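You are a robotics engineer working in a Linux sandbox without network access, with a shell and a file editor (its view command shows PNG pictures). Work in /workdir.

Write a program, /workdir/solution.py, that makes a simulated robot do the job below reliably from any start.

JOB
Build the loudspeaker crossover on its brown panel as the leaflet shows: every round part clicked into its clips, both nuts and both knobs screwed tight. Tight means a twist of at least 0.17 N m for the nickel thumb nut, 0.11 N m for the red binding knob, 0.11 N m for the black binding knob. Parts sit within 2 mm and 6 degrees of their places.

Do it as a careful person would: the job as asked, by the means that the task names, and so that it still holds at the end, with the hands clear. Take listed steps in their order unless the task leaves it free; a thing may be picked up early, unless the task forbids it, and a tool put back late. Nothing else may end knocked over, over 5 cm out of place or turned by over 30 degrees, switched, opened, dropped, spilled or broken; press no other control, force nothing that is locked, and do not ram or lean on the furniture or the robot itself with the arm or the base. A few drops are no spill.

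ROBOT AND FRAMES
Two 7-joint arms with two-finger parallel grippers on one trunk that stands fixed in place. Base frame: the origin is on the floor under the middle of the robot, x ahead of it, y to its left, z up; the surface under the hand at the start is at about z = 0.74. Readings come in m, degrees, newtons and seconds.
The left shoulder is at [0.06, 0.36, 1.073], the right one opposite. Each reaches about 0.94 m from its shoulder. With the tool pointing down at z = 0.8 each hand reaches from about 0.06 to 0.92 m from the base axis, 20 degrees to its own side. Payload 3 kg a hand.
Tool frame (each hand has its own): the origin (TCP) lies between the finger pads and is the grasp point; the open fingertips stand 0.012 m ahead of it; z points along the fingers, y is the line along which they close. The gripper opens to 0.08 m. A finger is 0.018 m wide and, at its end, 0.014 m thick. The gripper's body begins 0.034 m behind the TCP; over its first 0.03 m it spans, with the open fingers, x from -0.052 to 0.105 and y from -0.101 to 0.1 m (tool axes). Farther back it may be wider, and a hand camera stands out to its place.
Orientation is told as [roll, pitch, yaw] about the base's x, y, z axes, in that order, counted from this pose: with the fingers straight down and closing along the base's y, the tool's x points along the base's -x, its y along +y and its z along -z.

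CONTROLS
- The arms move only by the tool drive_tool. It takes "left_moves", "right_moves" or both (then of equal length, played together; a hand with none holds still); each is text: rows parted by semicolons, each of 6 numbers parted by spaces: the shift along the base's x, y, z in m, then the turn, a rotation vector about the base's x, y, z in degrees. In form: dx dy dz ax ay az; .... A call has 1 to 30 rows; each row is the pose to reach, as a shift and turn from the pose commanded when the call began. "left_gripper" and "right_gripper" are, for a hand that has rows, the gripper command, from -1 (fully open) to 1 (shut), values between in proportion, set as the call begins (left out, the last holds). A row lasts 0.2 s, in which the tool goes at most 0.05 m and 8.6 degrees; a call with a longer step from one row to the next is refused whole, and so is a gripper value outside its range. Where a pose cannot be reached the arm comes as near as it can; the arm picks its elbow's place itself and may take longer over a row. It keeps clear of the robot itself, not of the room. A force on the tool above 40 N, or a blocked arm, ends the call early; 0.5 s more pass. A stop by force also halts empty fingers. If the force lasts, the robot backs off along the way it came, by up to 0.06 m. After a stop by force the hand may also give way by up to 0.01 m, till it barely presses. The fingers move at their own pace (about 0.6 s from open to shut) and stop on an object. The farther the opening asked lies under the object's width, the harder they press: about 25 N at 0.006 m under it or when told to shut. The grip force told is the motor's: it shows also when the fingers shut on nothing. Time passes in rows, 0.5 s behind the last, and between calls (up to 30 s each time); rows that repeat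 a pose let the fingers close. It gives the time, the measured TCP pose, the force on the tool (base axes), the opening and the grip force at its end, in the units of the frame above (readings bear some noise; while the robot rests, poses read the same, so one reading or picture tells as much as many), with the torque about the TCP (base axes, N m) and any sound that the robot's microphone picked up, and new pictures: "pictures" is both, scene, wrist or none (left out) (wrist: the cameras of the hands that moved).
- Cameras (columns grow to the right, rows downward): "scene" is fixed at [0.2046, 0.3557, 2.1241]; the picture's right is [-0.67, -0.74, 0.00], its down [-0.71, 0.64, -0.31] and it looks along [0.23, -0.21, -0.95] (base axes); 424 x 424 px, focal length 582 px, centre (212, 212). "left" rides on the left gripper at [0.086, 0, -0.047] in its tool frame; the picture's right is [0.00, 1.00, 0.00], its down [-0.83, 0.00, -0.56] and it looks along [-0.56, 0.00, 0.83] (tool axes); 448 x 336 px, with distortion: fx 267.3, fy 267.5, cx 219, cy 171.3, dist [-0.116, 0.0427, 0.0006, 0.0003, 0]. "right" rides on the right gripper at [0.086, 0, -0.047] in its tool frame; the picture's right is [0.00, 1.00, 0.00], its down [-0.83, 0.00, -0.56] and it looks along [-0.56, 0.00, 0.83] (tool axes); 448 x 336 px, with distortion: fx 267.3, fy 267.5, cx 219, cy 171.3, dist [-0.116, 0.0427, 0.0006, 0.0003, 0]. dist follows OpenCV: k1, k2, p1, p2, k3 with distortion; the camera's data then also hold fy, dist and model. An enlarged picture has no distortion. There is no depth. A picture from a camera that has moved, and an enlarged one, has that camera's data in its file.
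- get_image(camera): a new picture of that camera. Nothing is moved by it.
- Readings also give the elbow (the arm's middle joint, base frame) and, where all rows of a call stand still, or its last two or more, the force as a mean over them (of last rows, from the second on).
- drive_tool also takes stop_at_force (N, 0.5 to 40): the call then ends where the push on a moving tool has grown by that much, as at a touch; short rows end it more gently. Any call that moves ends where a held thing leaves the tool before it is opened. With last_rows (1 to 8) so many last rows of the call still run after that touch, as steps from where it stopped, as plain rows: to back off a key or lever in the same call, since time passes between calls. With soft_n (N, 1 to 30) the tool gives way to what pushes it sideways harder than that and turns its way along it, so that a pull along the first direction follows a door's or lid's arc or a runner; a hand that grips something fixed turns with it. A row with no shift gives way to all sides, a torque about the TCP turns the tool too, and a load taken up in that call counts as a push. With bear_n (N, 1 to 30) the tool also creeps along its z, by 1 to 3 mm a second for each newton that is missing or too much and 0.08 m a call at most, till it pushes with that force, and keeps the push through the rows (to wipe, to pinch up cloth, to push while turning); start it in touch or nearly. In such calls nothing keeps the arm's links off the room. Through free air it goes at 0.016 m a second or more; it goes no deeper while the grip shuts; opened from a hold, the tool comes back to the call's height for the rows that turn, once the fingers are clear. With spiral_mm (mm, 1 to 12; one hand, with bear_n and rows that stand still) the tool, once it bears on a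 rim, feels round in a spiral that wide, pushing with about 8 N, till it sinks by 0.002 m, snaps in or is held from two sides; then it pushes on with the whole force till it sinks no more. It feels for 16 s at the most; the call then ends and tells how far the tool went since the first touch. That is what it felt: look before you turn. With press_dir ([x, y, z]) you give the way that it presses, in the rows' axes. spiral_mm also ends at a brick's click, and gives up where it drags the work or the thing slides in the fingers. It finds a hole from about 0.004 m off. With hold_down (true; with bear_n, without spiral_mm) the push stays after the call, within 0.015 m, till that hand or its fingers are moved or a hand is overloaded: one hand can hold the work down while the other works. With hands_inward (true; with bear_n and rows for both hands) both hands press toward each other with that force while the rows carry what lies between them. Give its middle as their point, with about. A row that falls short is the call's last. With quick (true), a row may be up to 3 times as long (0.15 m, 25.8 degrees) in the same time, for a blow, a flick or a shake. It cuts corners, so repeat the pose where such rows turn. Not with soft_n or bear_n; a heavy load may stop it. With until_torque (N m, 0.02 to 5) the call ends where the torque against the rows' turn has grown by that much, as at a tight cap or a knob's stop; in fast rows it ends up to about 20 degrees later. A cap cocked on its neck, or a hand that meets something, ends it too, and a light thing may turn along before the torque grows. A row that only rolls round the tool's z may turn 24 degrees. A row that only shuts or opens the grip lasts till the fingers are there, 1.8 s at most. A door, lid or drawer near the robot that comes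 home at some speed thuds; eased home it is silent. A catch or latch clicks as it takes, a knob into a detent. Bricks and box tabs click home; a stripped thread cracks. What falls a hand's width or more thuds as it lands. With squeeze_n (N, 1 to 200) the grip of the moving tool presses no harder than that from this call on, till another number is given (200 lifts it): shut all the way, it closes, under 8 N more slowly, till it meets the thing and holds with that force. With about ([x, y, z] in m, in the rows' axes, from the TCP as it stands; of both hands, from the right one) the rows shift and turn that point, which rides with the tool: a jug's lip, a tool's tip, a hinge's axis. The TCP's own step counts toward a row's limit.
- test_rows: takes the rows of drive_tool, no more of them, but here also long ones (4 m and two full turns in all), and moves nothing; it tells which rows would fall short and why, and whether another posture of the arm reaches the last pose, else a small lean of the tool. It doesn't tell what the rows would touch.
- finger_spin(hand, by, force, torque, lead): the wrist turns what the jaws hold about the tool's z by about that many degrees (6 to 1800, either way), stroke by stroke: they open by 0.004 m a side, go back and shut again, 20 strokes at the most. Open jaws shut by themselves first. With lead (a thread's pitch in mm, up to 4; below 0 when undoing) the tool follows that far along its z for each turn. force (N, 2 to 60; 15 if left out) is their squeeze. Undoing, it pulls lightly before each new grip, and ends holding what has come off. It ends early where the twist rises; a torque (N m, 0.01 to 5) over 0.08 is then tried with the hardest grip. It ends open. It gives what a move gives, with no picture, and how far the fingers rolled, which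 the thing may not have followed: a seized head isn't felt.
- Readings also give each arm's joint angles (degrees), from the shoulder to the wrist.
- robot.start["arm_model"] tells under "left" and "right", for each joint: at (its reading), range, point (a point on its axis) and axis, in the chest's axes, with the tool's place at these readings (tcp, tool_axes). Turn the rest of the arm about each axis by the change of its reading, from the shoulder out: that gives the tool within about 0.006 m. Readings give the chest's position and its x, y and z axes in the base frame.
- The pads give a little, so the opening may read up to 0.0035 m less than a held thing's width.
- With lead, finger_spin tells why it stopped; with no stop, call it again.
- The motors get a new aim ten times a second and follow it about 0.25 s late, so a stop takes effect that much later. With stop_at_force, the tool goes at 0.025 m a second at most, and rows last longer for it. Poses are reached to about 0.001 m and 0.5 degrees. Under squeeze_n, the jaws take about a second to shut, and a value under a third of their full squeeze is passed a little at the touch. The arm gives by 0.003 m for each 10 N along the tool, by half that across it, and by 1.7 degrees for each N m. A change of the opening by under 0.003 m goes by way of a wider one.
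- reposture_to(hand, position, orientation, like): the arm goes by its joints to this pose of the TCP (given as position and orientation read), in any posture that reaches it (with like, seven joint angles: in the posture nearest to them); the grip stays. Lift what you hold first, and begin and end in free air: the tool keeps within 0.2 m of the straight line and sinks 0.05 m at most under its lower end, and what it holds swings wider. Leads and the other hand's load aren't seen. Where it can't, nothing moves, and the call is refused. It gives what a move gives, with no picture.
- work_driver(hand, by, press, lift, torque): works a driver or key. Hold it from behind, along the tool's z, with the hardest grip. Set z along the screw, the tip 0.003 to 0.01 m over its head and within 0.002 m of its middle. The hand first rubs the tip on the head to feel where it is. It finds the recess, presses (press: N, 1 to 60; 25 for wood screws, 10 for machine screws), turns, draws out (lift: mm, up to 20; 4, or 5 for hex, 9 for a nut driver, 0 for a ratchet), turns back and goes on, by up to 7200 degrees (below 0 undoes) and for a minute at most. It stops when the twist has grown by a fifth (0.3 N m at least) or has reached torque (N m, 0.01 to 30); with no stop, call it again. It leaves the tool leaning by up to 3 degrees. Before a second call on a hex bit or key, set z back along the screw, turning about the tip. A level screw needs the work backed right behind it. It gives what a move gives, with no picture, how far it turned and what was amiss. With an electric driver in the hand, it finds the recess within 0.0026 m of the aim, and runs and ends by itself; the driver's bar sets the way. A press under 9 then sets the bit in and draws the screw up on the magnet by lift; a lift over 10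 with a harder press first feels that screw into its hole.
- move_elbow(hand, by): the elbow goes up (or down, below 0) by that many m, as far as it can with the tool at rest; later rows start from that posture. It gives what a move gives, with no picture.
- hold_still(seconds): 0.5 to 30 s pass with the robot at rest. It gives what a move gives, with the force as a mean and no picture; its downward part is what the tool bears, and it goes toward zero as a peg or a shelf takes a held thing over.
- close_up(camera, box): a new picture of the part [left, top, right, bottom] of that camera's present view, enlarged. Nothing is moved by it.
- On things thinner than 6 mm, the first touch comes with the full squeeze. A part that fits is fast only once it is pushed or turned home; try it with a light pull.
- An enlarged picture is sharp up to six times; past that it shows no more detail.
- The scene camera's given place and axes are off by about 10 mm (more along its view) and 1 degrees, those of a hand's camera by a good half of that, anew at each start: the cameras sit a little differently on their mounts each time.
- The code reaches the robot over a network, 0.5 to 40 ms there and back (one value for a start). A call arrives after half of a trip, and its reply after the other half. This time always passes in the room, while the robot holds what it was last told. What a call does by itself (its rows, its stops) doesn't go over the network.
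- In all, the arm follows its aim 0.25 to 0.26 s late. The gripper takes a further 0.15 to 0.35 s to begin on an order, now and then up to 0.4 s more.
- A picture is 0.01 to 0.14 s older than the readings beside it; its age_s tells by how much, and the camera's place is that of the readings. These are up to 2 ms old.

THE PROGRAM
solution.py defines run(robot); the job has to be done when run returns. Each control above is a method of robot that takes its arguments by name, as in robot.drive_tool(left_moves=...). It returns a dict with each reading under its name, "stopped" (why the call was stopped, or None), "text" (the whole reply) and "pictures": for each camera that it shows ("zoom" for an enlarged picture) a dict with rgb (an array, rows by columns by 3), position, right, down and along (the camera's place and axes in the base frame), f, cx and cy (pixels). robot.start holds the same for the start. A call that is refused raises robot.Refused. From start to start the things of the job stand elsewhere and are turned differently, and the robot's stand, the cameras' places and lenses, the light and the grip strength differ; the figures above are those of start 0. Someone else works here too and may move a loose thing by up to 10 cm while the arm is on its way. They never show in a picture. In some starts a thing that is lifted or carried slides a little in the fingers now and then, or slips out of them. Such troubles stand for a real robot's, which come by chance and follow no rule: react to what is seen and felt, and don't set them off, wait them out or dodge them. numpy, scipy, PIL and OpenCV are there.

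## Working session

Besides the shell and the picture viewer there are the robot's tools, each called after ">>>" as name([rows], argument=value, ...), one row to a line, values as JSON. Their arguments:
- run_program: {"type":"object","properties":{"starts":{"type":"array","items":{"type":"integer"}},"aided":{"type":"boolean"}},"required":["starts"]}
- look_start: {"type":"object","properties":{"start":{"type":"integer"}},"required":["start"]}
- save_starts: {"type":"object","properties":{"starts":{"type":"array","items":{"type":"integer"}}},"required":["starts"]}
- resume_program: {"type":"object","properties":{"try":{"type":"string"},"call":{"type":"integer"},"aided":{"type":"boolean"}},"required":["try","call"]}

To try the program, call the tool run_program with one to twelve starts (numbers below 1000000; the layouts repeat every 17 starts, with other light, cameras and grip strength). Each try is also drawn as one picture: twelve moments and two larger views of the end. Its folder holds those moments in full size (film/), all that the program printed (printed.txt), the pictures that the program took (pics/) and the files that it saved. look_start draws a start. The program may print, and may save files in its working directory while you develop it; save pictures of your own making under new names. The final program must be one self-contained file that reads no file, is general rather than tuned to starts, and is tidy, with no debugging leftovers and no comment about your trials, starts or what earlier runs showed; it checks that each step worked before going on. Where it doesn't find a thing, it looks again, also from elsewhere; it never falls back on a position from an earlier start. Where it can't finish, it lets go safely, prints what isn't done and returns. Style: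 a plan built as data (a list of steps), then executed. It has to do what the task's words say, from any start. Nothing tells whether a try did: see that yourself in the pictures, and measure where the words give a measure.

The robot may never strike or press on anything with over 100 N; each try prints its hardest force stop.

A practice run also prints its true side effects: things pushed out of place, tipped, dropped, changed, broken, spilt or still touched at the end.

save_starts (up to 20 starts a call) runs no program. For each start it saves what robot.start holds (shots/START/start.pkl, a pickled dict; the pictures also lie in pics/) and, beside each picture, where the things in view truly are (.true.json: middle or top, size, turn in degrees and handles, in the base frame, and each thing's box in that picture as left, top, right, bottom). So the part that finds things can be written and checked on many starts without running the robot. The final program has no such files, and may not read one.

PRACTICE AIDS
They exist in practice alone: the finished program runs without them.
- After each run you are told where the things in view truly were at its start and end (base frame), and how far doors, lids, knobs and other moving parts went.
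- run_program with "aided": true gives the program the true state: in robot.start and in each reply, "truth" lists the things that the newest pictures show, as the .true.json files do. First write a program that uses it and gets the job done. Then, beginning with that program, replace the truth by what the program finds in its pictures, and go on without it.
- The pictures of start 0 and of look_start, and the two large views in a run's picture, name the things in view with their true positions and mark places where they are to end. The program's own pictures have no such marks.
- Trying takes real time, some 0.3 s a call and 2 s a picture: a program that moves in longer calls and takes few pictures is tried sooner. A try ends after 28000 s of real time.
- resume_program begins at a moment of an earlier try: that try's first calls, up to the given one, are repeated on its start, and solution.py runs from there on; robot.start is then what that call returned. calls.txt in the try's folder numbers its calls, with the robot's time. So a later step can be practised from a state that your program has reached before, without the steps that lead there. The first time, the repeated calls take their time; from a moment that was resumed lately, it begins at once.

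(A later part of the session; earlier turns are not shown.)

```bash
cd /workdir; sed -n 236,312p src/f_bench.py
```

```text
            found = max(found, finely(wide), key=lambda part: part.match)
        held = found.into(arm.place, arm.axes)
        log('hold', round(found.match, 2), (held.centre * 1000).round(1), 'skew', skew(kind, held.axis).round(1), 'was', (self.held.centre * 1000).round(1), 'w', arm.width, true_error(found))  #DEV
        keep('hold', found, sights)  #DEV
        if found.match > LEAST:
            self.held = held

    # ------------------------------------------------------------ handling things

    def plan_grasp(self, part, step, near=None):
        """The best way to take a part: unlike those that were tried, and like the pose near if one is given."""
        room, seat = self.room(part), step.seated(self.panel)
        usual = [Part(part.kind, depth * UP, AHEAD if part.kind.rod else -UP) for depth in (0.006, 0.011)]
        seats = {arm: min(best_seat(room, arm, held, seat).cost for held in usual) for arm in self.arms}

        def bias(arm, places, axes):
            costs = 0.7 * (arm is not self.arm) + 0.1 * np.linalg.norm(axes - arm.axes, axis=(1, 2))
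            for pose in self.tried:
                closing = axes[..., 1] @ pose.axes[:, 1]
                alike = (closing * (axes[..., 2] @ pose.axes[:, 2])) ** 12
                close = np.exp(-(np.linalg.norm(places - pose.place, axis=1) / 0.007) ** 2)
                costs += (7 + 2 * closing) * alike * close
            if near:
                costs += 3 * np.minimum(np.linalg.norm(axes - near.axes, axis=(1, 2)) + (arm is not near.arm), 1)
            return costs

        return best_grasp(room, self.arms, part, seats, step, bias)

    def choose(self, step):
        """The loose part for a step, and a way to take it; looks for it if none is known."""
        for phantoms in (self.phantoms, []):
            if not any(part.kind is step.kind for part in self.loose):
                self.phantoms = phantoms
                self.survey()
        options = [(part, self.plan_grasp(part, step)) for part in self.loose if part.kind is step.kind]
        if not options:
            raise Trouble('the %s is nowhere to be seen' % step.kind.name)
        seat = step.seated(self.panel).centre
        return min(options, key=lambda o: o[1].cost + 20 * np.linalg.norm(o[0].centre - seat))

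    def take(self, step):
        """Shuts the fingers on the part for a step."""
        part, grasp = self.choose(step)
        for _ in range(3):
            log('grasp', grasp.arm.side, 'cost', round(grasp.cost, 1), grasp.place, np.round(lean_and_yaw(grasp.axes)[0]), np.round(lean_and_yaw(grasp.axes)[1]), 'held', (part.into(grasp.place, grasp.axes).centre * 1000).round(1))  #DEV
            if grasp.cost >= BARRED:
                raise Trouble('the %s is out of reach' % step.kind.name)
            self.use(grasp.arm)
            self.tried.append(grasp)
            found = self.look_at(part, grasp)
            self.loose.remove(part)
            least = LIKELY if 'thud' in self.sounds else max(LIKELY - 0.015 * len(self.tried), LEAST)
            if found.match < least or any(overlap(found, other) for other in self.fitted()):
                self.phantoms.append(part)
                self.search_near(step.kind, part.centre)
                raise Trouble('the %s is not where it was seen' % step.kind.name)
            part, before = at_rest(found), self.tried.pop()
            self.loose.append(part)
            grasp = self.plan_grasp(part, step, before)
            if grasp.arm is before.arm and np.linalg.norm(turn_between(grasp.axes, before.axes)) < 25:
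                break
        self.use(grasp.arm)
        arm, along = self.arm, grasp.axes[:, 2]
        clear = ((grasp.place - surface(part, 3.0)) @ along).max() + FINGERTIP + 0.004
        self.tried.append(grasp)
        self.phantoms += [part] if part.match < SURE else []
        self.travel(grasp.back(clear + 0.012), grasp.axes, grasp.opening)
        arm.settle(grasp.back(clear), grasp.axes, 0.0008)
        met = arm.creep(grasp.place, grasp.axes, along, 0.009, 0.002, 5)
        log('down', met, (arm.axes.T @ (arm.place - grasp.place) * 1000).round(1), arm.force)  #DEV
        if met and (grasp.place - arm.place) @ along > grasp.spare:
            raise Trouble('the fingers met something beside the %s' % step.kind.name)
        if met:
            arm.shift(-0.0007 * along)
        arm.grip(0, squeeze_n=SQUEEZE)
        self.loose.remove(part)
        self.held = squared(part.into(arm.place, arm.axes))
```

```bash
cd /workdir; cat src/d_table.py
```

```text
# ---------------------------------------------------------------- the table and what lies on it

def joined(tiles):
    """One view from enlarged pictures that a camera took from one place."""
    first, focal = tiles[0], 560.0
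    spans = np.array([(np.array([[0, 0], tile.size - 1]) - tile.centre) / tile.focal for tile in tiles]) * focal
    low, high = spans[:, 0].min(0), spans[:, 1].max(0)
    size = tuple((high - low).astype(int))
    total, cover = 0, 1e-6
    for tile in tiles:
        gain = focal / tile.focal
        warp = np.c_[np.diag(gain), -tile.centre * gain - low]
        fade = np.outer(*(np.minimum(np.arange(n), np.arange(n)[::-1]).clip(1, 30) - 1 for n in tile.size[::-1]))
        fade = cv2.warpAffine(np.float32(fade), warp, size)[..., None]
        total, cover = total + fade * cv2.warpAffine(tile.rgb, warp, size), cover + fade
    view = copy.copy(first)
    view.rgb, view.size = np.uint8(total / cover), np.array(size)
    view.focal, view.centre = np.array([focal, focal]), -low
    return view, cv2.erode(np.uint8(cover[..., 0] > 0.5), np.ones((9, 9)), borderValue=0) > 0


def reach_down(kind, axes):
    """How far under its middle a part's lowest point lies."""
    cos = axes[..., 2, None]
    return (kind.corners[:, 0] * np.sqrt(np.maximum(1 - cos ** 2, 0)) - kind.corners[:, 1] * cos).max(-1) * MM


def holder(kind, wall):
    """Points (mm) on the two clips or cradles of a part that lies along y; wall is their thickness beside it."""
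    side, end = kind.radius / MM + wall, kind.length / MM / 2
    ahead, left = np.meshgrid(np.linspace(-side, side, math.ceil(2 * side) + 1), np.linspace(end - 7, end + 2.5, 11))
    points = np.c_[ahead.ravel(), left.ravel(), np.zeros(ahead.size)]
    return np.vstack([points, points * [1, -1, 1]])


def disc(radius):
    return cv2.getStructuringElement(cv2.MORPH_ELLIPSE, (2 * radius + 1, 2 * radius + 1))


def grown(mask, radius):
    return cv2.dilate(np.uint8(mask), disc(radius)) > 0


class Table:
    """A map of the table, from views of it: what is bare, what is tray, and how high the rest may stand."""
    STEP, SHAPE = 2 * MM, (400, 620)

    def __init__(self, panel, sights):
        self.corner = panel[:2] - [0.36, 0.58]
        self.xy = self.corner + np.moveaxis(np.indices(self.SHAPE), 0, -1) * self.STEP
        tints = np.vstack([sight.colour[::8, ::8][sight.valid[::8, ::8]] for sight in sights], dtype=np.float32)
        counts, *_ = np.histogram2d(tints[:, 1], tints[:, 2], np.arange(-1.5, 1.5, 0.06))
        counts[22:28, 22:28] = 0
        peak = np.array(np.unravel_index(counts.argmax(), counts.shape)) * 0.06 - 1.47
        self.tint = np.median(tints[np.linalg.norm(tints[:, 1:] - peak, axis=1) < 0.1], 0)
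        self.bare, self.tray, self.seen = np.zeros((3, *self.SHAPE), bool)
        self.take(sights)
        self.top = cv2.fillConvexPoly(np.zeros(self.SHAPE, np.uint8), cv2.convexHull(cv2.findNonZero(
            np.uint8(~grown(~self.bare, 3)))), 1)
        self.top = grown(self.top, 3)
        self.tray &= self.top & ~self.bare
        self.floor = np.where(grown(~grown(self.tray, 10), 12), TABLE_Z, TRAY_Z)
        self.slope = self.leaflets(panel)
        self.cradles = self.find_cradles(panel)
        self.ground = self.doubt = None

    def take(self, sights):
        """Makes these the views in which parts are looked for."""
        self.sights, self.things = sights, []
        for sight in sights:
            off = sight.colour - self.tint
            bare = (np.linalg.norm(off[..., 1:], axis=2) < 0.11) & (np.abs(off[..., 0] + 0.15) < 0.65)
            bare = cv2.morphologyEx(np.uint8(bare), cv2.MORPH_OPEN, disc(3))
            plain = ~grown(np.linalg.norm(sight.edges, axis=2) > 0.4, 3) & (bare == 0)
            plain &= np.linalg.norm(sight.colour[..., 1:], axis=2) < 0.2
            count, patches = cv2.connectedComponents(cv2.morphologyEx(np.uint8(plain), cv2.MORPH_OPEN, disc(4)))
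            areas = np.bincount(self.laid(sight, np.uint16(patches), TRAY_Z).ravel(), minlength=count) * self.STEP ** 2
            tray = (patches > 0) & (areas[patches] > 0.0045)
            self.bare |= self.laid(sight, bare, TABLE_Z) > 0
            self.tray |= self.laid(sight, np.uint8(tray), TRAY_Z) > 0
            self.seen |= self.laid(sight, np.ones_like(bare), TABLE_Z) > 0
            self.things.append((bare == 0) & ~grown(tray, 4))

    def laid(self, sight, image, z):
        """An image of that view laid on the map at a height; zero where the view doesn't reach."""
        square = np.float32([[0, 0], [0, 1], [1, 1], [1, 0]]) * 20
        near = sight.view.on_plane(sight.view.sight(sight.view.size / 2), z)[0]
        square += np.float32((near[:2] - self.corner)[::-1] / self.STEP)
        pixels = sight.view.pixel(np.c_[self.corner + square[:, ::-1] * self.STEP, np.full(4, z)])
        warp = cv2.getPerspectiveTransform(square, np.float32(pixels))
        eye, along = sight.view.place, sight.view.axes[:, 2]
        ahead = (self.xy - eye[:2]) @ along[:2] > (eye[2] - z) * along[2]
        return ahead * cv2.warpPerspective(image * sight.valid, warp, self.SHAPE[::-1],
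                                           flags=cv2.INTER_NEAREST | cv2.WARP_INVERSE_MAP)

    def cells(self, points):
        at = np.rint((points[..., :2] - self.corner) / self.STEP).astype(int)
        return at[..., 0].clip(0, self.SHAPE[0] - 1), at[..., 1].clip(0, self.SHAPE[1] - 1)

    def leaflets(self, panel):
        """The height of what leans behind the work: it rises from where the bare table is last seen."""
        x = self.xy[..., 0]
        foot = np.where(grown(~grown(~self.bare, 1), 1), x, 0).max(0) + self.STEP
        hidden = (foot > panel[0] + 0.1) & (foot < np.where(self.seen, x, 0).max(0) - 0.008)
        foot = grey_closing(np.where(hidden, foot, x.max() + 0.01), 35)
        return np.where(x >= foot, TABLE_Z + np.minimum(0.004 + LEAFLET_SLOPE * (x - foot), LEAFLET_HEIGHT), 0)

    def find_cradles(self, panel):
        """The heights of the cradles on the tray to the left of the panel, once its outline is laid on the map."""
        walls = np.vstack([holder(kind, 3.5) + [*spot, 1.7 * kind.radius / MM + 0.5] for kind, spot in CRADLES])
        sketch = np.zeros((341, 341), np.float32)
        for margin, weight in ((8, -1), (0, 1)):
            ahead, left = np.array(TRAY_SIZE) // 2 + margin
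            sketch[170 - ahead:171 + ahead, 170 - left:171 + left] = weight
        sketch[tuple(np.int32(walls[:, :2].round() + 170).T)] = -6
        sketch, shown, best = cv2.GaussianBlur(sketch, (0, 0), 1.5), np.float32(self.tray) - self.bare, (-np.inf,)
        for yaw in range(-30, 31):
            warp = cv2.getRotationMatrix2D((170, 170), yaw, MM / self.STEP) - [[0, 0, 85], [0, 0, 85]]
            scores = cv2.filter2D(shown, -1, cv2.warpAffine(sketch, warp, (171, 171)), borderType=cv2.BORDER_CONSTANT)
            _, score, _, at = cv2.minMaxLoc(scores, np.uint8(self.xy[..., 1] > panel[1] + 0.1))
            best = max(best, (score, *self.xy[at[::-1]], TRAY_Z, math.radians(yaw)))
        log('tray', round(best[0]), np.round(np.array(best[1:3]) - panel[:2], 3), round(math.degrees(best[4])))  #DEV
        return self.raised(np.zeros(self.SHAPE), panel_to_base(np.array(best[1:]), walls))

    def raised(self, heights, points):
        heights = heights.copy()
        np.maximum.at(heights, self.cells(points), points[:, 2])
        return heights

    def on_panel(self, panel, margin=0):
        local = base_to_panel(panel, np.dstack([self.xy, np.zeros(self.SHAPE)]))
        return (np.abs(local[..., :2]) < np.array(PANEL_SIZE[:2]) / 2 + margin).all(-1)

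    def with_panel(self, panel):
        """The heights of the ground with the panel, its clips and its posts."""
        post = np.mgrid[-2:3, -2:3, :1].reshape(3, -1).T
        fittings = [holder(step.kind, 2.5) + [*step.spot, step.base + 2 * step.kind.radius / MM] if step.kind.rod else
                    post + [*step.spot, POST_HEIGHTS[step.spot]] for step in PLAN]
        return self.raised(np.where(self.on_panel(panel), np.maximum(self.ground, PANEL_Z), self.ground),
                           panel_to_base(panel, np.vstack(fittings)))

    def level(self, panel, parts):
        """Works out the ground's height, and where there may be something on it besides these parts and the panel."""
        other = np.zeros(self.SHAPE, bool)
        for sight in self.sights:
            shown = np.uint8(~grown(covered(sight.view, parts), 7))
            other |= (self.laid(sight, shown, TABLE_Z) > 0) & (self.laid(sight, shown, TRAY_Z) > 0)
        near_parts = grown(self.with_parts(np.zeros(self.SHAPE), parts) > 0, 10)
        known = self.bare | self.tray
        nearest = tuple(distance_transform_edt(~known, return_distances=False, return_indices=True))
        tray = (self.tray[nearest] | (grown(self.tray, 3) & ~known)) & ~self.on_panel(panel, 2)
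        self.ground = np.max([np.where(tray, TRAY_Z, TABLE_Z), self.slope, self.cradles], 0)
        rims = grown(self.bare, 4) & grown(self.tray, 4)
        self.doubt = ~(known | rims | (near_parts & ~other) | self.on_panel(panel, 6) | grown(self.cradles > 0, 6))

    def with_parts(self, heights, parts):
        return self.raised(heights, np.vstack([np.zeros((0, 3))] + [surface(part) for part in parts]))

    def sights_on(self, point, count=3):
        """The nearest views that show a point well."""
        def shows(sight):
            pixels = sight.view.pixel(point + 0.018 * np.array([[1, 0, 0], [-1, 0, 0], [0, 1, 0], [0, -1, 0]]))
            return sight.view.shows(pixels).all() and sight.valid[tuple(np.int32(pixels).T[::-1])].all()

        best = sorted(filter(shows, self.sights), key=lambda sight: np.linalg.norm(sight.view.place - point))
        return [sight.near(point, 0.065) for sight in best[:count]]

    def with_sights(self, parts):
        """Those of the parts that are in view, each with its nearest views."""
        for part in parts:
            sights = self.sights_on(part.centre)
            if sights:
                yield part, sights

    def leads(self, kind, allowed):
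        """Places where something stands that has a part's colour, the likeliest first."""
        mean, stray = COLOURS[kind.colour]
        alike = [1 / (1 + cv2.transform(((sight.colour - np.float32(mean)) / np.float32(stray)) ** 2,
                                        np.ones((1, 3))) ** 2 / 9) * things + np.float32(1e-6)
                 for sight, things in zip(self.sights, self.things)]
        top = 1.7 * kind.radius if kind.rod else kind.length
        score = 0
        for z in (TABLE_Z + top, TRAY_Z + top):
            maps = np.array([self.laid(sight, image, z) for sight, image in zip(self.sights, alike)])
            score = np.maximum(score, maps.sum(0) / np.maximum((maps > 0).sum(0), 1))
        score = cv2.GaussianBlur(np.float32(score * allowed), (0, 0), 0.4 * kind.radius / self.STEP)
        for _ in range(110):
            _, best, _, at = cv2.minMaxLoc(score)
            if best < 0.14:
                break
            yield self.xy[at[::-1]]
            cv2.circle(score, at, round(max(0.012, 0.35 * kind.length, 0.8 * kind.radius) / self.STEP), 0, -1)

    def resting(self, kind):
        """A penalty on poses that reach into the table, a tray or a leaflet, or hang in the air."""
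        def penalty(centres, axes):
            at = self.cells(centres)
            foot = centres[:, 2] - reach_down(kind, axes) - TABLE_Z
            sunk = centres[:, 2] - min(kind.radius, kind.length / 2) < self.floor[at] - 0.003
            odd = sunk | ~self.top[at] | (self.slope[at] > TABLE_Z + 0.01)
            steep = kind.rod * np.clip(np.abs(axes[:, 2]) - 0.35, 0, 0.5)
            return 30 * np.maximum(-foot - 0.001, 0) + 10 * np.maximum(foot - 0.028, 0) + 0.2 * odd + 0.4 * steep
        return penalty

    def search(self, kind, allowed, count):
        """The best finds of a kind of part among the allowed cells."""
        penalty, finds = self.resting(kind), []
        for spot in self.leads(kind, allowed):
            sights = self.sights_on(np.r_[spot, TRAY_Z])[:2]
            finds += guesses(kind, spot, sights, penalty) if sights else []
        for keep, shift, tilt, finest in ((80, 3.0, 15, 1.2), (20, 1.5, 6, 0.5)):
            finds = [refine(part, sights, shift, tilt, finest, penalty, count=100)
                     for part, sights in self.with_sights(best_apart(finds, keep))]
        finds = [(likeliest([part], sights, 0.5, penalty), len(sights))
                 for part, sights in self.with_sights(best_apart(finds, 2 * count + 5))]
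        return [replace(part, match=part.match - 0.12 * (views == 1)) for part, views in finds]

    def find_parts(self, panel, wanted, known, phantoms, expected=()):
        """Finds loose parts, as many of each kind as wanted tells: first those in plain sight round the panel,
        then also those half hidden, on the panel and far off.
        Phantoms are things that were mistaken for parts, or may be; expected are those that may still hold."""
        parts, finds = [], []

        def note(part, handicap):
            refuted = sum(ghost.kind is part.kind and np.linalg.norm(ghost.centre - part.centre) < 0.009
                          for ghost in phantoms)
            finds.append(replace(part, match=part.match - handicap - 0.12 * refuted))

        for part in expected:
            sights = self.sights_on(part.centre)
            note(refine(part, sights, 1.0, 3, 0.5, self.resting(part.kind)) if sights else part, -0.04)
        free = self.top & (self.slope < TABLE_Z + 0.012) & (self.with_parts(np.zeros(self.SHAPE), known) == 0)
        usual = ~self.on_panel(panel, 2) & (np.abs(self.xy[..., 1] - panel[1]) < 0.4)
        rounds = [([(usual, 0)], LIKELY), ([(usual, 0.03), (grown(~usual, 5), 0.08)], LEAST)]
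        for areas, least in rounds:
            for sight in self.sights:
                sight.hide(parts)
            for (area, handicap), (kind, count) in itertools.product(areas, wanted.items()):
                missing = count - sum(part.kind is kind for part in parts)
                for part in self.search(kind, free & area, missing) if missing > 0 else []:
                    note(part, handicap)
            for part in sorted(finds, key=lambda part: -part.match):
                if part.match > least and sum(other.kind is part.kind for other in parts) < wanted[part.kind]:
                    parts += [] if any(overlap(part, other) for other in parts + known) else [part]
            free &= self.with_parts(np.zeros(self.SHAPE), parts) == 0
        return parts


def best_apart(finds, count):
    """The best finds, leaving out those that repeat a better one."""
    kept = []
    for part in sorted(finds, key=lambda part: -part.match):
        if not any(np.linalg.norm(part.centre - other.centre) < 0.003 and abs(part.axis @ other.axis) > 0.97
                   for other in kept):
            kept.append(part)
    return kept[:count]


def inside(part, points):
    along = (points - part.centre) @ part.axis
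    out = np.linalg.norm(points - part.centre - along[:, None] * part.axis, axis=1)
    return (np.abs(along) < part.kind.length / 2) & (out < part.kind.radius)


def overlap(part, other):
    return any(inside(b, a.centre + 0.7 * (surface(a, 4.0) - a.centre)).mean() > 0.15
               for a, b in ((part, other), (other, part)))


def guesses(kind, spot, sights, penalty, scatter=5.0, count=500):
    """The likeliest poses of a part near a spot: one lying, one at any lean and, unless it is a rod, one standing."""
    chance, finds = np.random.default_rng(1), []
    for spread in [(1, 1, 0), (1, 1, 0.25)] if kind.rod else [(1, 1, 0), (1, 1, 1.5), (0, 0, 1)]:
        axes = chance.normal(size=(count, 3)) * spread
        axes /= np.linalg.norm(axes, axis=1, keepdims=True)
        foot = chance.choice([TABLE_Z, TRAY_Z, TRAY_Z + (0.004 if kind.rod else 0.008)], count, p=[0.5, 0.35, 0.15])
        centres = np.c_[spot + chance.normal(size=(count, 2)) * scatter * MM, foot + reach_down(kind, axes)]
        scores = likeness(kind, centres, axes, sights, 2.0) - penalty(centres, axes)
        finds.append(Part(kind, centres[scores.argmax()], axes[scores.argmax()], scores.max()))
    return finds


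def likeliest(parts, sights, finest, penalty):
    """The best of some poses of a part. One with a top and a foot is also tried the other way up."""
    best = max(parts, key=lambda part: part.match)
    if not best.kind.sided:
        return best
    parts = best_apart([part for part in parts if part.match > best.match - 0.12], 3)
    parts += [refine(Part(part.kind, 2 * part.waist() - part.centre, -part.axis), sights, 1.5, 8, finest, penalty)
              for part in parts]
    return max(parts, key=lambda part: part.match + 0.25 * np.mean([end_pattern(part, sight) for sight in sights]))


def close_fit(part, sights, penalty):
    """The pose of a part as close views show it, searched more widely where it isn't plainly as expected. Its match is
    that of the view which agrees least."""
    tries = [refine(part, sights, 1.5, 4)]
    if tries[0].match < SURE + 0.15 * part.kind.sided:
        wide = [part] + guesses(part.kind, part.centre[:2], sights, penalty, 8.0, 1500)
        tries += [refine(refine(guess, sights, 4, 15, 1.0, penalty), sights, 1.5, 5) for guess in wide]
    best = max(tries, key=lambda part: part.match)
    if best.match < SURE + 0.15 * part.kind.sided and not part.kind.rod:
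        turned = [replace(best, axis=unit(revolved(1, rise, k * np.pi / 5))) for rise in (-1, 0, 1) for k in range(10)]
        turned = best_apart([refine(guess, sights, 3, 15, 0.6, penalty, count=100) for guess in turned], 4)
        tries += [refine(guess, sights, 1.5, 5) for guess in turned]
    found = likeliest(tries, sights, 0.25, None)
    return replace(found, match=min(likeness(found.kind, found.centre[None], found.axis[None], [sight], 0.5)[0]
                                    for sight in sights))


def follow_panel(views, panel, mount, covers, yaws):
    """The panel's place as views from one point show its print, and the number of points of the print that agree.
    Covers are the parts that may hide some of it, yaws the turns from its last place that are tried."""
    points = panel_to_base(panel, LINE_POINTS)
    rays = views[0].place - points
    ways = (points[:, None] + (rays / rays[:, 2:])[:, None] * np.arange(0.5, 90, 2)[:, None] * MM).reshape(-1, 3)
    hidden = np.zeros(len(points), bool)
    for part in covers:
        hidden |= inside(part, ways).reshape(len(points), -1).any(1)

    def fit(start, bonus):
        state = prior = np.r_[start, mount]
        slack = np.r_[0.002, 0.002, 0.0004, 0.003, 1e-7 * np.ones(6)]
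        for width in (2.5, 1.5, 1):
            lines = [find_lines(view, state[:4], width) for view in views]
            lines = [(which[~hidden[which]], sight[~hidden[which]]) for which, sight in lines]
            state, misses = fit_lines(views, lines, prior, slack, state, 0.2 * width)
        return np.r_[state[:2], panel[2], state[3]], bonus * (misses < 0.3).sum()

    turned = [panel + [0, 0, 0, math.radians(yaw)] for yaw in yaws]
    fits = [fit(panel, 1.1)] + [fit(start + line_shift(views, start, 14), 1.0) for start in turned]
    return max(fits, key=lambda fit: fit[1])
```

```bash
cd /workdir; cat src/c_parts.py src/c_plan.py
```

```text
# ---------------------------------------------------------------- the parts and their looks

# Colours as (brightness, red less green, blue less green) on the scale of log_colour, and how far each may stray.
COLOURS = {
    'metal': ((0.0, -0.08, 0.06), (0.5, 0.17, 0.12)),
    'nickel': ((0.15, -0.02, 0.0), (0.45, 0.07, 0.07)),
    'knurl': ((0.15, -0.02, 0.0), (0.45, 0.07, 0.07)),
    'white': ((0.3, 0.0, -0.02), (0.3, 0.06, 0.06)),
    'cream': ((0.3, 0.01, -0.075), (0.3, 0.05, 0.04)),
    'grey': ((-0.4, -0.05, 0.08), (0.24, 0.06, 0.06)),
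    'black': ((-1.1, -0.08, 0.1), (0.35, 0.15, 0.1)),
    'green': ((-0.5, -0.47, -0.28), (0.35, 0.15, 0.11)),
    'blue': ((-0.4, -0.45, 0.52), (0.35, 0.15, 0.1)),
    'red': ((-0.6, 0.98, 0.02), (0.35, 0.25, 0.13)),
    'yellow': ((-0.16, 0.15, -1.05), (0.35, 0.07, 0.22)),
    'copper': ((-0.55, 0.47, -0.44), (0.45, 0.17, 0.17)),
    'brass': ((-0.3, 0.22, -0.75), (0.35, 0.12, 0.2)),
    'hole': ((-1.2, 0.0, 0.0), (0.9, 2.0, 2.0)),
}
METAL = np.float32(COLOURS['metal'])


class Kind:
    """A turned part of a length along its axis and a width across it, in mm. Its outline runs from the middle of its
    foot to that of its top: corners (radius, height from the middle), each with the colour of the face that follows.
    Bite is how far the fingertips should reach past the middle of its waist."""

    def __init__(self, name, colour, length, width, bite, outline):
        self.name, self.colour, self.bite = name, colour, bite * MM
        self.length, self.radius, self.rod = length * MM, width / 2 * MM, length > 2 * width
        corners = np.array([corner[:2] for corner in outline], np.float32)
        self.corners, self.colours = corners, [corner[2] for corner in outline]
        self.sided = not np.allclose(corners, corners[::-1] * [1, -1])
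        self.waist = corners[corners[:, 0] > width / 2 - 0.8][[0, -1]]
        spans = np.diff(corners, axis=0)
        lengths = np.linalg.norm(spans, axis=1)
        normals = spans[:, ::-1] * [1, -1] / lengths[:, None]
        rims, flanks, faces = [], [], []
        for i, (r, h) in enumerate(corners[1:-1]):
            count = int(np.clip(3 * r, 12, 44))
            for t in np.arange(0.5, count) * 2 * np.pi / count:
                rims.append([*revolved(r, h, t), -math.sin(t), math.cos(t), 0, *revolved(*normals[i], t),
                             *revolved(*normals[i + 1], t), 2 * np.pi * r / count])
        for i in np.flatnonzero(lengths > 1.7):
            count = math.ceil(lengths[i] / 3)
            steps = corners[i] + np.arange(0.5, count)[:, None] / count * spans[i]
            if normals[i, 0] > 0.9:
                sides = np.linspace(-1, 1, 8 if outline[i][2] == 'knurl' else 2)
                flanks += [[r, h, side, lengths[i] / count] for r, h in steps for side in sides]
            mean, stray = COLOURS[outline[i][2]]
            for k, (r, h) in enumerate(steps[::2]):
                around = int(np.clip(1.2 * r, 4, 12))
                area = r * lengths[i] / around / len(steps[::2])
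                weight = area / math.sqrt(stray[0] * stray[1])
                faces += [[*revolved(r, h, t), *revolved(*normals[i], t), *mean, *stray, weight]
                          for t in (np.arange(around) + 0.38 * k) * 2 * np.pi / around]
        self.rims, self.flanks, self.faces = map(np.float32, (rims, flanks, faces))


def revolved(radius, height, angle):
    return radius * math.cos(angle), radius * math.sin(angle), height


def mirrored(half):
    """The outline of a part that is the same either way up, from its lower half."""
    return half + [(r, -h, half[max(i - 1, 0)][2]) for i, (r, h, _) in reversed(list(enumerate(half)))]


def rod(name, colour, length, width):
    r, h = width / 2 - 0.12, length / 2 - 0.15
    return Kind(name, colour, length, width, 9.5,
                mirrored([(0, -h, 'metal'), (r, -h, 'metal'), (r - 0.05, 7 - h, colour)]))


def ring(name, colour, length, width, bite):
    r, h = width / 2 - 0.35, length / 2 - 0.1
    return Kind(name, colour, length, width, bite, mirrored([(0, -h, 'hole'), (3.3, -h, colour), (r, -h, colour)]))


def air_coil(name, length, width):
    r, h = width / 2, length / 2 - 0.2
    return Kind(name, 'cream', length, width, 7,
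                mirrored([(0, -h, 'hole'), (3.5, -h, 'cream'), (r, -h, 'cream'), (r - 1, 1.2 - h, 'copper')]))


def knob(name, colour):
    return Kind(name, colour, 18, 18, 4,
                [(0, -8.7, 'hole'), (3.5, -8.7, colour), (8.85, -8.5, colour), (8.85, 5.5, colour),
                 (7.65, 8.7, colour), (3.5, 8.8, 'brass'), (1.75, 8.8, 'hole'), (0, 8.8, None)])


FUSE = rod('white speaker fuse', 'white', 46, 14)
RESISTOR = rod('green power resistor', 'green', 52, 14)
BLUE_CAPACITOR = rod('blue film capacitor', 'blue', 46, 16)
RED_CAPACITOR = rod('red tweeter capacitor', 'red', 50, 20)
IRON_COIL = rod('iron-cored coil', 'copper', 58, 24)
YELLOW_CAPACITOR = rod('yellow film capacitor', 'yellow', 56, 26)
BLACK_COLLAR = ring('black post collar', 'black', 8, 20, 2.4)
RED_COLLAR = ring('red post collar', 'red', 8, 20, 2.4)
BLACK_KNOB = knob('black binding knob', 'black')
RED_KNOB = knob('red binding knob', 'red')
LARGE_COIL = air_coil('large air coil', 26, 56)
SMALL_COIL = air_coil('small air coil', 20, 42)
DISC = ring('clamp disc', 'grey', 5, 32, 4)
NUT = Kind('nickel thumb nut', 'nickel', 15, 24, 7,
           [(0, -7.4, 'hole'), (3.6, -7.4, 'nickel'), (5.8, -7.3, 'nickel'), (5.9, -1.3, 'nickel'),
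            (11.9, -1.2, 'knurl'), (11.35, 7.35, 'nickel'), (3.6, 7.5, 'hole'), (0, 7.5, None)])


@dataclass(eq=False)
class Part:
    kind: Kind
    centre: np.ndarray
    axis: np.ndarray
    match: float = 0.0

    def waist(self):
        return self.centre + self.kind.waist[:, 1].mean() * MM * self.axis

    def out_of(self, place, axes):
        """This part, given in a frame with that place and those axes, in the base frame."""
        return Part(self.kind, place + axes @ self.centre, axes @ self.axis, self.match)

    def into(self, place, axes):
        return Part(self.kind, axes.T @ (self.centre - place), axes.T @ self.axis, self.match)


def surface(part, spacing=1.0):
    """Points all over a part."""
    corners = part.kind.corners
    along = np.r_[0, np.cumsum(np.linalg.norm(np.diff(corners, axis=0), axis=1))]
    r, h = (np.interp(np.r_[np.arange(0, along[-1], spacing), along], along, corners[:, k]) for k in (0, 1))
    angles = np.arange(0, 2 * np.pi, spacing * MM / part.kind.radius)
    circle = np.c_[np.cos(angles), np.sin(angles)] @ np.linalg.svd(part.axis[None])[2][1:]
    return part.centre + (r[:, None, None] * circle + h[:, None, None] * part.axis).reshape(-1, 3) * MM


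def covered(view, parts):
    """The pixels of a view that show these parts."""
    mask = np.zeros(view.size[::-1], np.uint8)
    for part in parts:
        pixels = view.pixel(surface(part, 3.0))
        if view.shows(pixels).any() and np.abs(pixels).max() < 1e4:
            cv2.fillConvexPoly(mask, cv2.convexHull(np.int32(pixels.round())), 1)
    return mask


class Sight:
    """An undistorted view made ready for matching: its colours against the camera's white, and its edges."""

    def __init__(self, view, white, valid=None):
        self.view = view
        smooth = cv2.GaussianBlur(view.rgb.astype(np.float32), (0, 0), 0.9)
        self.colour = log_colour(smooth) - np.float32(white)
        across, down = (cv2.Sobel(np.sqrt(smooth + 20), cv2.CV_32F, *order) / 8 for order in ((1, 0), (0, 1)))
        twice = np.dstack([(across ** 2 - down ** 2).sum(2), 2 * (across * down).sum(2)])
        strength = np.sqrt(np.linalg.norm(twice, axis=2)) + 1e-6
        angle = np.arctan2(twice[..., 1], twice[..., 0]) / 2
        self.valid = np.ones(strength.shape, bool) if valid is None else valid
        grain = np.percentile(strength[self.valid], 35) + 0.01
        crest = cv2.Canny(*((strength * 1000 * f(angle)).clip(-3e4, 3e4).astype(np.int16) for f in (np.cos, np.sin)),
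                          2000 * grain, 2000 * grain, L2gradient=True) > 0
        weight = np.clip((strength / grain - 2) / 4, 0, 1) * (crest & self.valid)
        self.edges = (twice * (weight / strength ** 2)[..., None]).astype(np.float32)
        self.blurred, self.trust = {}, np.ones(strength.shape, np.float32)

    def hide(self, parts):
        """From now on, what these parts cover in the picture counts for little."""
        self.trust[:] = 1 - 0.9 * covered(self.view, parts)

    def packed(self):
        """This sight in half the memory; only the pieces that near cuts from it are then fit for matching."""
        self.colour, self.edges, self.trust = (np.float16(image) for image in (self.colour, self.edges, self.trust))
        return self

    def near(self, point, radius):
        """The piece of this sight that shows what lies within radius of a point."""
        half = self.view.focal[0] * radius / ((point - self.view.place) @ self.view.axes[:, 2])
        low, high = (np.int32(self.view.pixel(point) + k * half).clip(0, self.view.size) for k in (-1, 1))
        piece, window = copy.copy(self), np.s_[low[1]:high[1], low[0]:high[0]]
        piece.view = copy.copy(self.view)
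        piece.view.centre, piece.view.size = self.view.centre - low, high - low
        piece.colour, piece.edges, piece.trust = (image[window].astype(np.float32)
                                                  for image in (self.colour, self.edges, self.trust))
        piece.blurred = {}
        return piece

    def edge_map(self, blur):
        """Edges spread over about blur pixels, as vectors at twice the angle of their normals."""
        blur = 1.5 ** max(0, round(math.log(blur, 1.5)))
        if blur not in self.blurred:
            self.blurred[blur] = cv2.GaussianBlur(self.edges, (0, 0), blur) * np.float32(2.5 * blur)
        return self.blurred[blur]


def in_view(kind, centres, axes, sight, blur):
    """How well the edges and the colours of a view, each from 0 to 1, fit the part at each of many poses."""
    view = sight.view
    middle, along = np.float32((centres - view.place) @ view.axes / MM), np.float32(axes @ view.axes)
    rise = -(middle * along).sum(1, keepdims=True)
    toward = -middle - rise * along + np.float32(1e-3)
    out = np.linalg.norm(toward, axis=1, keepdims=True)
    frame = np.stack([toward / out, np.cross(along, toward / out), along], 2)
    up = np.float32(view.axes[2]) @ frame

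    def seen(x, y, z):
        clear = np.ones((len(out), x.shape[-1]), bool)
        for radius, height in kind.waist:
            t = (height - z) / (rise - z + np.float32(1e-4))
            clear &= (t < 1e-3) | ((x + t * (out - x)) ** 2 + (y - t * y) ** 2 > (radius - 0.3) ** 2)
        return clear

    def facing(points, normals):
        return out * normals[:, 0] + rise * normals[:, 2] - (points * normals).sum(1)

    def sample(image, q):
        """The image's values at points in the camera's axes, and a weight that is small for those not shown."""
        x, y = (q[:, k] / q[:, 2] * np.float32(view.focal[k]) + np.float32(view.centre[k]) for k in (0, 1))
        trust = cv2.remap(sight.trust, x, y, cv2.INTER_NEAREST, borderValue=0.3)
        return cv2.remap(image, x, y, cv2.INTER_LINEAR), trust

    rims, flanks, faces = kind.rims, kind.flanks, kind.faces
    cos = np.minimum(flanks[:, 0] / out, 1)
    sin = flanks[:, 2] * np.sqrt(1 - cos ** 2)
    flank = np.stack([flanks[:, 0] * np.sqrt(1 - sin ** 2), flanks[:, 0] * sin, flanks[:, 1] + 0 * sin], 1)
    shown = np.maximum(facing(rims[:, :3], rims[:, 6:9]), facing(rims[:, :3], rims[:, 9:12])) > 0
    lit = (np.abs(flanks[:, 2]) == 1) | ((up[:, :2, None] * flank[:, :2]).sum(1) > 0.5 * flanks[:, 0])
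    weight = np.hstack([(shown & seen(*rims[:, :3].T)) * rims[:, 12],
                        ((cos < 1) & lit & seen(*flank.swapaxes(0, 1))) * flanks[:, 3]])
    q = np.concatenate([frame @ rims[:, :3].T, frame @ flank], 2) + middle[..., None]
    run = np.concatenate([frame @ rims[:, 3:6].T, np.repeat(along[..., None], len(flanks), 2)], 2)
    u, v = (run[:, k] - q[:, k] / q[:, 2] * run[:, 2] for k in (0, 1))
    size = u * u + v * v + np.float32(1e-6)
    edges, within = sample(sight.edge_map(blur * view.focal[0] / np.median(middle[:, 2])), q)
    cos, sin = (v * v - u * u) / size, -2 * u * v / size
    agree = np.clip(edges[..., 0] * cos + edges[..., 1] * sin, 0, 1)
    weight *= np.sqrt(size) * within

    def all_round(w):
        """A sum of weights that is small where they lie on lines of one direction only."""
        return np.sqrt(np.maximum(w.sum(1) ** 2 - (w * cos).sum(1) ** 2 - (w * sin).sum(1) ** 2, 0))

    outline = all_round(agree * weight) / (all_round(weight) + 1e-6)

    colours, within = sample(sight.colour, frame @ faces[:, :3].T + middle[..., None])
    weight = np.maximum(facing(faces[:, :3], faces[:, 3:6]), 0) * seen(*faces[:, :3].T) * faces[:, 12] * within
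    off = (colours - faces[:, 6:9]) / faces[:, 9:12]
    if kind.colour == 'nickel':
        mirrors_ground = up @ faces[:, 3:6].T < 0.5
        off = np.where(mirrors_ground[..., None], np.minimum(np.abs(off), np.abs(colours - METAL[0]) / METAL[1]), off)
    alike = 1 / (1 + np.einsum('ijk,ijk->ij', off, off) ** 2 / 9)
    return outline, (alike * weight).sum(1) / (weight.sum(1) + 1e-6)


def likeness(kind, centres, axes, sights, blur):
    """The mean fit over the views; blur is the slack of the edges in mm."""
    fits = [in_view(kind, centres, axes, sight, blur) for sight in sights]
    return np.mean([0.65 * outline + 0.35 * colour for outline, colour in fits], 0)


def end_pattern(part, sight):
    """How well the rings on the end of a part that faces the camera agree with the view, from -1 to 1."""
    kind, toward = part.kind, unit(sight.view.place - part.centre) @ part.axis
    points, colours = [], []
    for (r, h), (next_r, next_h), colour in zip(kind.corners, kind.corners[1:], kind.colours):
        if min(h * np.sign(toward), next_h * np.sign(toward)) > kind.length / MM / 2 - 0.6:
            for radius in np.arange(min(r, next_r) + 0.5, max(r, next_r) - 0.4, 0.7):
                points += [revolved(radius, h, t) for t in np.arange(0, 2 * np.pi, 0.8 / radius)]
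            colours += [COLOURS[colour][0]] * (len(points) - len(colours))
    frame = np.vstack([np.linalg.svd(part.axis[None])[2][1:], part.axis])
    pixels = np.float32(sight.view.pixel(part.centre + np.array(points) @ frame * MM))
    shown = cv2.remap(sight.colour, pixels[None], None, cv2.INTER_LINEAR, borderMode=cv2.BORDER_REPLICATE)[0]
    return abs(toward) * unit((shown - shown.mean(0)).ravel()) @ unit((colours - np.mean(colours, 0)).ravel())


def refine(part, sights, shift, tilt, finest=0.25, penalty=None, frame=np.eye(3), count=140):
    """The pose near the part's that fits the views best. Shift (mm) and tilt (degrees) say how far to search, in one
    number or in one for each axis of the frame."""
    chance = np.random.default_rng(0)
    lever = max(part.kind.radius, part.kind.length / 2) / MM
    sideways = np.linalg.svd(part.axis[None])[2][1:]

    def poses(states):
        axes = part.axis + states[:, 3:] @ sideways / lever
        return part.centre + states[:, :3] * MM, axes / np.linalg.norm(axes, axis=1, keepdims=True)

    def score(states, blur):
        centres, axes = poses(states)
        return likeness(part.kind, centres, axes, sights, blur) - (penalty(centres, axes) if penalty else 0)

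    ways = block_diag(frame * shift, sideways @ np.cross(frame.T, part.axis).T * np.radians(tilt) * lever)
    best, mean, spread = np.zeros(5), np.zeros(5), ways @ ways.T
    for _ in range(24):
        width, ways = np.linalg.eigh(spread)
        width = np.sqrt(np.abs(width))
        states = np.vstack([best, mean + chance.normal(size=(count, 5)) @ (ways * width).T])
        order = np.argsort(-score(states, max(finest, 0.5 * width[3])))[:count // 8]
        best, away = states[order[0]], states[order] - mean
        mean, spread = mean + away.mean(0), 0.25 * spread + 0.75 * away.T @ away / len(away)
        if width[-1] < 0.6 * finest:
            break
    centres, axes = poses(mean[None])
    return Part(part.kind, centres[0], axes[0], float(score(mean[None], max(0.5, 1.5 * finest))[0]))


# ---------------------------------------------------------------- the plan

@dataclass(frozen=True)
class Step:
    """One part to fit: spot is [ahead, left] from the panel's middle and base the height of the part's underside over
    the panel, in mm; twist (N m) is what makes a screwed part tight."""
    action: str
    kind: Kind
    spot: tuple
    base: float
    twist: float = 0.0

    def seated(self, panel):
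        """The part in its place."""
        half = self.kind.radius if self.kind.rod else self.kind.length / 2
        axis = turn(UP, math.degrees(panel[3])) @ LEFT if self.kind.rod else UP
        return Part(self.kind, panel_to_base(panel, [*self.spot, self.base + half / MM]), axis)

    def entry(self):
        """How far over its place the part first meets its clips or its post."""
        return 1.6 * self.kind.radius if self.kind.rod else (POST_HEIGHTS[self.spot] - self.base) * MM


LARGE_POST, SMALL_POST, RED_POST, BLACK_POST = (ring[:2] for ring in RINGS)
POST_HEIGHTS = {LARGE_POST: 41, SMALL_POST: 35, RED_POST: 21, BLACK_POST: 21}

# For each action: how askew a part may be held (degrees), how high (mm) and aslant it may look in its place, and
# what is then true of it.
SQUARE = {'clip': 10, 'slip': 10, 'screw': 3.5}
SITS = {'clip': (2.4, 5), 'slip': (2.4, 8), 'screw': (1.5, 6)}
OUTCOME = {'clip': 'in its clips', 'slip': 'down on its post', 'screw': 'screwed tight'}

# The cradles on the tray, which the fingers must keep off: the part that each is made for, and its spot in mm.
CRADLES = [(IRON_COIL, (90, 42)), (RED_CAPACITOR, (30, 42)), (BLUE_CAPACITOR, (30, -42)), (RESISTOR, (-30, 42)),
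           (YELLOW_CAPACITOR, (-30, -42)), (RESISTOR, (-90, 42)), (FUSE, (-90, -42))]

PLAN = [
    Step('clip', FUSE, (-64, -86), 5),
    Step('clip', RESISTOR, (-27, -86), 5),
    Step('clip', RESISTOR, (10, -86), 5),
    Step('clip', BLUE_CAPACITOR, (-58, 0), 5),
    Step('clip', RED_CAPACITOR, (-10, 0), 5),
    Step('clip', IRON_COIL, (-62, 86), 5),
    Step('clip', YELLOW_CAPACITOR, (-15, 86), 5),
    Step('slip', BLACK_COLLAR, BLACK_POST, 0),
    Step('slip', RED_COLLAR, RED_POST, 0),
    Step('screw', BLACK_KNOB, BLACK_POST, 8, twist=0.11),
    Step('screw', RED_KNOB, RED_POST, 8, twist=0.11),
    Step('slip', LARGE_COIL, LARGE_POST, 0),
    Step('slip', SMALL_COIL, SMALL_POST, 0),
    Step('slip', DISC, LARGE_POST, 26),
    Step('slip', DISC, SMALL_POST, 20),
    Step('screw', NUT, LARGE_POST, 31, twist=0.17),
    Step('screw', NUT, SMALL_POST, 25, twist=0.17),
]
```

```bash
cd /workdir; sed -n 312,332p src/f_bench.py; cat dev/spy.py; cat dev/sv.py; cat dev/t24.py; cat dev/rods.py; cat dev/pp.py; ls runs | tail -30
```

```text
        self.held = squared(part.into(arm.place, arm.axes))
        if not self.holds():
            width = arm.width
            self.let_go(grasp.opening)
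            raise Trouble('the fingers shut to %.0f mm, not on the %s' % (width / MM, step.kind.name))
        self.phantoms = [ghost for ghost in self.phantoms if not overlap(ghost, part)]

    def lift(self):
        """Raises the part that was just taken, and sees how it is held."""
        arm, spot = self.arm, base_to_panel(self.panel, self.carried().centre)[:2]
        on_post = any(np.linalg.norm(spot - post) < 3 for post in POST_HEIGHTS)
        arm.shift(0.012 * unit(UP - arm.axes[:, 2]), pace=0.004, stop_at_force=4 if on_post else 10)
        if arm.reply['stopped'] and self.holds():
            raise Trouble('the %s is caught on something' % self.let_go().kind.name)
        self.check_hold()

    def let_go(self, opening=0):
        """Opens the fingers a little and draws them back; the part is loose again."""
        arm, part = self.arm, self.carried()
        arm.grip(max(arm.width + 0.0075, opening))
        self.held = None

import pickle, time, traceback
np.set_printoptions(suppress=True, linewidth=250, precision=4)
LOG = open('log.txt', 'w'); CALLS = open('moves.txt', 'w'); KEPT = []
LIMIT = 3200
class G: t = 0; n = 0; truth = {}; off = None; panel = None; robot = None; fresh = []; real = time.time()
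def trace(*a): print('   ', *a, file=CALLS, flush=True)
def log(*a): print('%d/%.0f' % (G.n, G.t), *a, file=LOG, flush=True)
class Spy:
    def __init__(s, robot): s.r = robot; s.start = robot.start; s.Refused = robot.Refused; G.robot = s; s.note(robot.start)
    def note(s, r):
        G.t = r.get('time_s', G.t)
        if r.get('truth'):
            G.fresh = r['truth']
            for t in r['truth']:
                if 'panel' in t['name']: G.panel = (np.array(t['centre']), t['yaw'], G.t)
    def __getattr__(s, n):
        def f(**k):
            G.n += 1
            if G.t > LIMIT: log('TIME LIMIT'); raise SystemError('time limit')
            try: r = getattr(s.r, n)(**k)
            except s.Refused as e: log('REFUSED', n, k, e); raise
            s.note(r)
            heard = [l for l in r['text'].split('\n') if l.startswith('heard') or 'short' in l]
            if heard: log('  ', n, heard, r.get('heard'))
            if n == 'move_elbow': log('elbow', r[k['hand'] + '_elbow'], r[k['hand'] + '_joint angles'], r['stopped'])
            if n == 'drive_tool':
                side = 'left' if 'left_moves' in k else 'right'; rows = k[side + '_moves'].split(';')
                print(G.n, G.t, side[0], len(rows), np.array(rows[-1].split(), float), {a: b for a, b in k.items() if 'moves' not in a}, '->', r[side + '_position'], r[side + '_orientation'], r[side + '_wrist_force'], r[side + '_torque'][2], r[side + '_grip_width'], r[side + '_finger_force'], r[side + '_joint angles'], r[side + '_elbow'], r['stopped'] and r['stopped'][:70], heard, file=CALLS, flush=True)
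                if r['stopped'] and 'grew by the amount' not in r['stopped']: log('   stop:', r['stopped'][:150])
            return r
        return f
def true_panel(panel):
    if G.panel is None or G.t - G.panel[2] > 3: return ''
    G.off = np.zeros(3)
    return 'TRUE err %s yaw %.1f/%.0f' % (((panel[:2] - G.off[:2] - G.panel[0][:2]) * 1000).round(1), np.degrees(panel[3]), G.panel[1])
def nearest(part):
    c = [t for t in G.fresh if t['name'] == part.kind.name]
    return min(c, key=lambda t: np.linalg.norm(t['centre'] - part.centre)) if c else None
def true_error(part):
    t = nearest(part)
    return '' if t is None else 'TRUE err %s tilt %s' % (((part.centre - (0 if G.off is None else G.off) - t['centre']) * 1000).round(1), t['tilt'])
def true_part(part):
    if not G.truth_on: return ''
    side = min(('left', 'right'), key=lambda s: np.linalg.norm(G.bench.arms[s == 'right'].place - part.centre))
    G.robot.close_up(camera=side, box=[190, 240, 250, 285]); t = nearest(part)
    return '' if t is None else 'TRUE %s yaw %s tilt %s' % (t['centre'], t['yaw'], t['tilt'])
def draw(view, part):
    rgb = view.rgb.copy(); k = part.kind; a = part.axis; eye = view.place - part.centre; e1 = unit(eye - (eye @ a) * a + 1e-9); F = np.c_[e1, np.cross(a, e1), a]; e = eye @ F / .001
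    r = k.rims; vis = np.maximum(((e - r[:, :3]) * r[:, 6:9]).sum(1), ((e - r[:, :3]) * r[:, 9:12]).sum(1)) > 0
    f = k.flanks; c = np.minimum(f[:, 0] / e[0], 1); P = np.vstack([r[vis, :3], np.c_[f[:, 0] * c, f[:, 0] * f[:, 2] * np.sqrt(1 - c * c), f[:, 1]]])
    for p in view.pixel(part.centre + P @ F.T * .001): cv2.circle(rgb, tuple(np.rint(p * 16).astype(int).tolist()), 20, (255, 0, 255), -1, cv2.LINE_AA, 4)
    return rgb
def packed(sg): 
    d = dict(sg.view.__dict__); d['rgb'] = cv2.imencode('.png', sg.view.rgb)[1]
    return d, np.packbits(sg.valid), np.median((log_colour(cv2.GaussianBlur(sg.view.rgb.astype(np.float32), (0, 0), .9)) - sg.colour)[::20, ::20].reshape(-1, 3), 0)
def keep(tag, what, sights):
    if tag == 'map':
        G.bench = what; G.truth_on = 'truth' in G.robot.start
        rec = dict(P=what.panel, parts=[(p.kind.name, p.centre, p.axis, p.match) for p in what.loose])
    else:
        rec = dict(part=(what.kind.name, what.centre, what.axis, what.match), tool=(G.bench.arm.place, G.bench.arm.axes), truth=nearest(what), off=G.off)
        cv2.imwrite('k%04d_%s.jpg' % (G.n, tag), np.hstack([cv2.resize(draw(s.view, what), (448, 336)) for s in sights])[..., ::-1])
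    pickle.dump(dict(rec, tag=tag, n=G.n, views=[packed(s) for s in sights]), open('k%04d_%s.pkl' % (G.n, tag), 'wb'))
def last_checks(bench):
    try:
        if bench.table and not bench.held:
            P = bench.panel; bench.find_panel(); log('spot again', bench.spot_panel() - P)
    except Trouble as e: log('last checks', e)
def report(bench):
    log('END done', len(bench.done), 'real %.0f' % (time.time() - G.real), 'panel', bench.panel)
_run = run
def run(robot):
    try: _run(robot)
    except Exception: log(traceback.format_exc()); raise
import sys,time; sys.path.insert(0,'/workdir/dev')
from data import *
cv2.setNumThreads(1)
def mkview(dd):
    v=S.View.__new__(S.View); v.__dict__.update(dd); return v
def load(s):
    raw=pickle.load(open(glob.glob('/workdir/runs/01[67]_start%d/survey.pkl'%(s+17))[0],'rb')); sights=[]
    for side,d,valid,white in raw['views']:
        v=mkview(d); v.rgb=cv2.imdecode(v.rgb,1); valid=np.unpackbits(valid)[:v.rgb.shape[0]*v.rgb.shape[1]].reshape(v.rgb.shape[:2])>0; valid[550:]=0
        sights.append(S.Sight(v,white,valid).packed())
    P=raw['P']; off=np.r_[P[:2]-(np.round((P[:2]-[.01,.04])/.05)*.05+[.01,.04]),0]
    truth=[dict(t,centre=np.array(t['centre'])+off) for t in raw['truth'].values() if t['name'] in KIND]
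    return P,sights,truth
def mapimg(T,parts):
    H=T.with_parts(T.ground,parts); im=cv2.applyColorMap(np.uint8(np.clip((H-.74)/.06,0,1)*255),cv2.COLORMAP_VIRIDIS)[...,::-1].copy()
    im[T.with_parts(np.zeros(T.SHAPE),parts)>0]=(255,60,60); return im[::-1,::-1]
def kviews(f):
    r=pickle.load(open(f,'rb')); out=[]
    for d,valid,white in r['views']:
        v=mkview(d); v.rgb=cv2.imdecode(v.rgb,1); valid=np.unpackbits(valid)[:v.rgb.shape[0]*v.rgb.shape[1]].reshape(v.rgb.shape[:2])>0
        out.append(S.Sight(v,white,valid).packed() if r['tag']=='map' else S.Sight(v,white,valid))
    return r,out
import sys; sys.path.insert(0,'/workdir/dev')
from sv import *
# t24.py MAP.pkl x y : height map round a point
def table_of(f):
    r,sights=kviews(f); P=r['P']; parts=[S.Part(KIND[n],c,a,m) for n,c,a,m in r['parts']]
    T=S.Table(P,sights); T.level(P,parts); return P,T,parts
def picture(T,P,parts,x,y,R=.12,k=5):
    H=T.with_parts(T.with_panel(P),parts); im=cv2.applyColorMap(np.uint8(np.clip((H-.74)/.06,0,1)*255),cv2.COLORMAP_VIRIDIS)[...,::-1].copy()
    im[T.doubt]=im[T.doubt]//2+np.uint8([120,0,0])
    i,j=T.cells(np.array([x,y])); n=int(R/T.STEP); w=np.s_[max(i-n,0):i+n,max(j-n,0):j+n]
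    a=cv2.resize(im[w][::-1,::-1],None,fx=k,fy=k,interpolation=cv2.INTER_NEAREST)
    b=np.uint8(np.dstack([T.bare,T.tray,T.seen])*[200,200,120]); b=cv2.resize(b[w][::-1,::-1],None,fx=k,fy=k,interpolation=cv2.INTER_NEAREST)
    sg=min(T.sights,key=lambda s:np.linalg.norm(s.view.on_plane(s.view.sight(s.view.size/2),.74)[0][:2]-[x,y]))
    c,_=sg.view.top_view(T.xy[w][0,0]-T.STEP*.4,np.array(a.shape[:2]),T.STEP/k,.74)
    return np.hstack([a,b,c[::-1,::-1]])
if __name__=='__main__':
    P,T,parts=table_of(glob.glob('/workdir/runs/'+sys.argv[1])[0]); print(P)
    cv2.imwrite('/workdir/v/a.png',picture(T,P,parts,float(sys.argv[2]),float(sys.argv[3]))[...,::-1])
ONLY = PLAN[:7]
_gb = Bench.get_bearings
def gb(b):
    _gb(b); b.to_do = lambda: [s for s in ONLY if s not in b.done]
Bench.get_bearings = gb
Bench.review = lambda b: None
_print = print
def print(*a, **k):
    if k or 'in its clips' not in a[0]: _print(*a, **k)
# provokes pops, to try press_home: after each clip, pull the part till it pops and lower it again without a push
ONLY = [PLAN[i] for i in (0, 1, 3, 5, 6, 8)]
_gb = Bench.get_bearings
def gb(b):
    _gb(b); b.to_do = lambda: [s for s in ONLY if s not in b.done]
Bench.get_bearings = gb
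_clip = Bench.clip
def clip(b, step, pose):
    r = _clip(b, step, pose); arm = b.arm; z = arm.place[2]
    if step.kind in (IRON_COIL, YELLOW_CAPACITOR, BLUE_CAPACITOR, FUSE, RESISTOR) and r:
        least = 0
        for i in range(14):
            arm.shift(0.0007 * UP, rest=2); least = min(least, arm.force[2] - arm.unloaded[2])
            if b.sounds[-1] == 'pop' or arm.place[2] > z + 0.002: break
        log('PROVOKED', step.kind.name, b.sounds, round(least, 1), round((arm.place[2] - z) * 1000, 1))
        if b.sounds[-1] != 'pop': arm.shift((z - arm.place[2]) * UP, rest=2); arm.ease()
    return r
Bench.clip = clip
_slip = Bench.slip
def slip(b, step, pose):
    b.sounds.append('pop'); return _slip(b, step, pose)
Bench.slip = slip
_came = Bench.came_off
def review(b):
    for s in b.done[:]: _came(b, s)
Bench.review = review
029_start104
029_start105
029_start106
029_start107
029_start108
029_start109
029_start110
030_start103
031_start103
032_start103
032_start110
033_start111
033_start112
033_start113
033_start114
033_start115
033_start116
033_start117
033_start118
033_start119
034_start112
035_start104
035_start106
035_start112
035_start115
035_start116
035_start117
035_start34
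035_start38
035_start41
```

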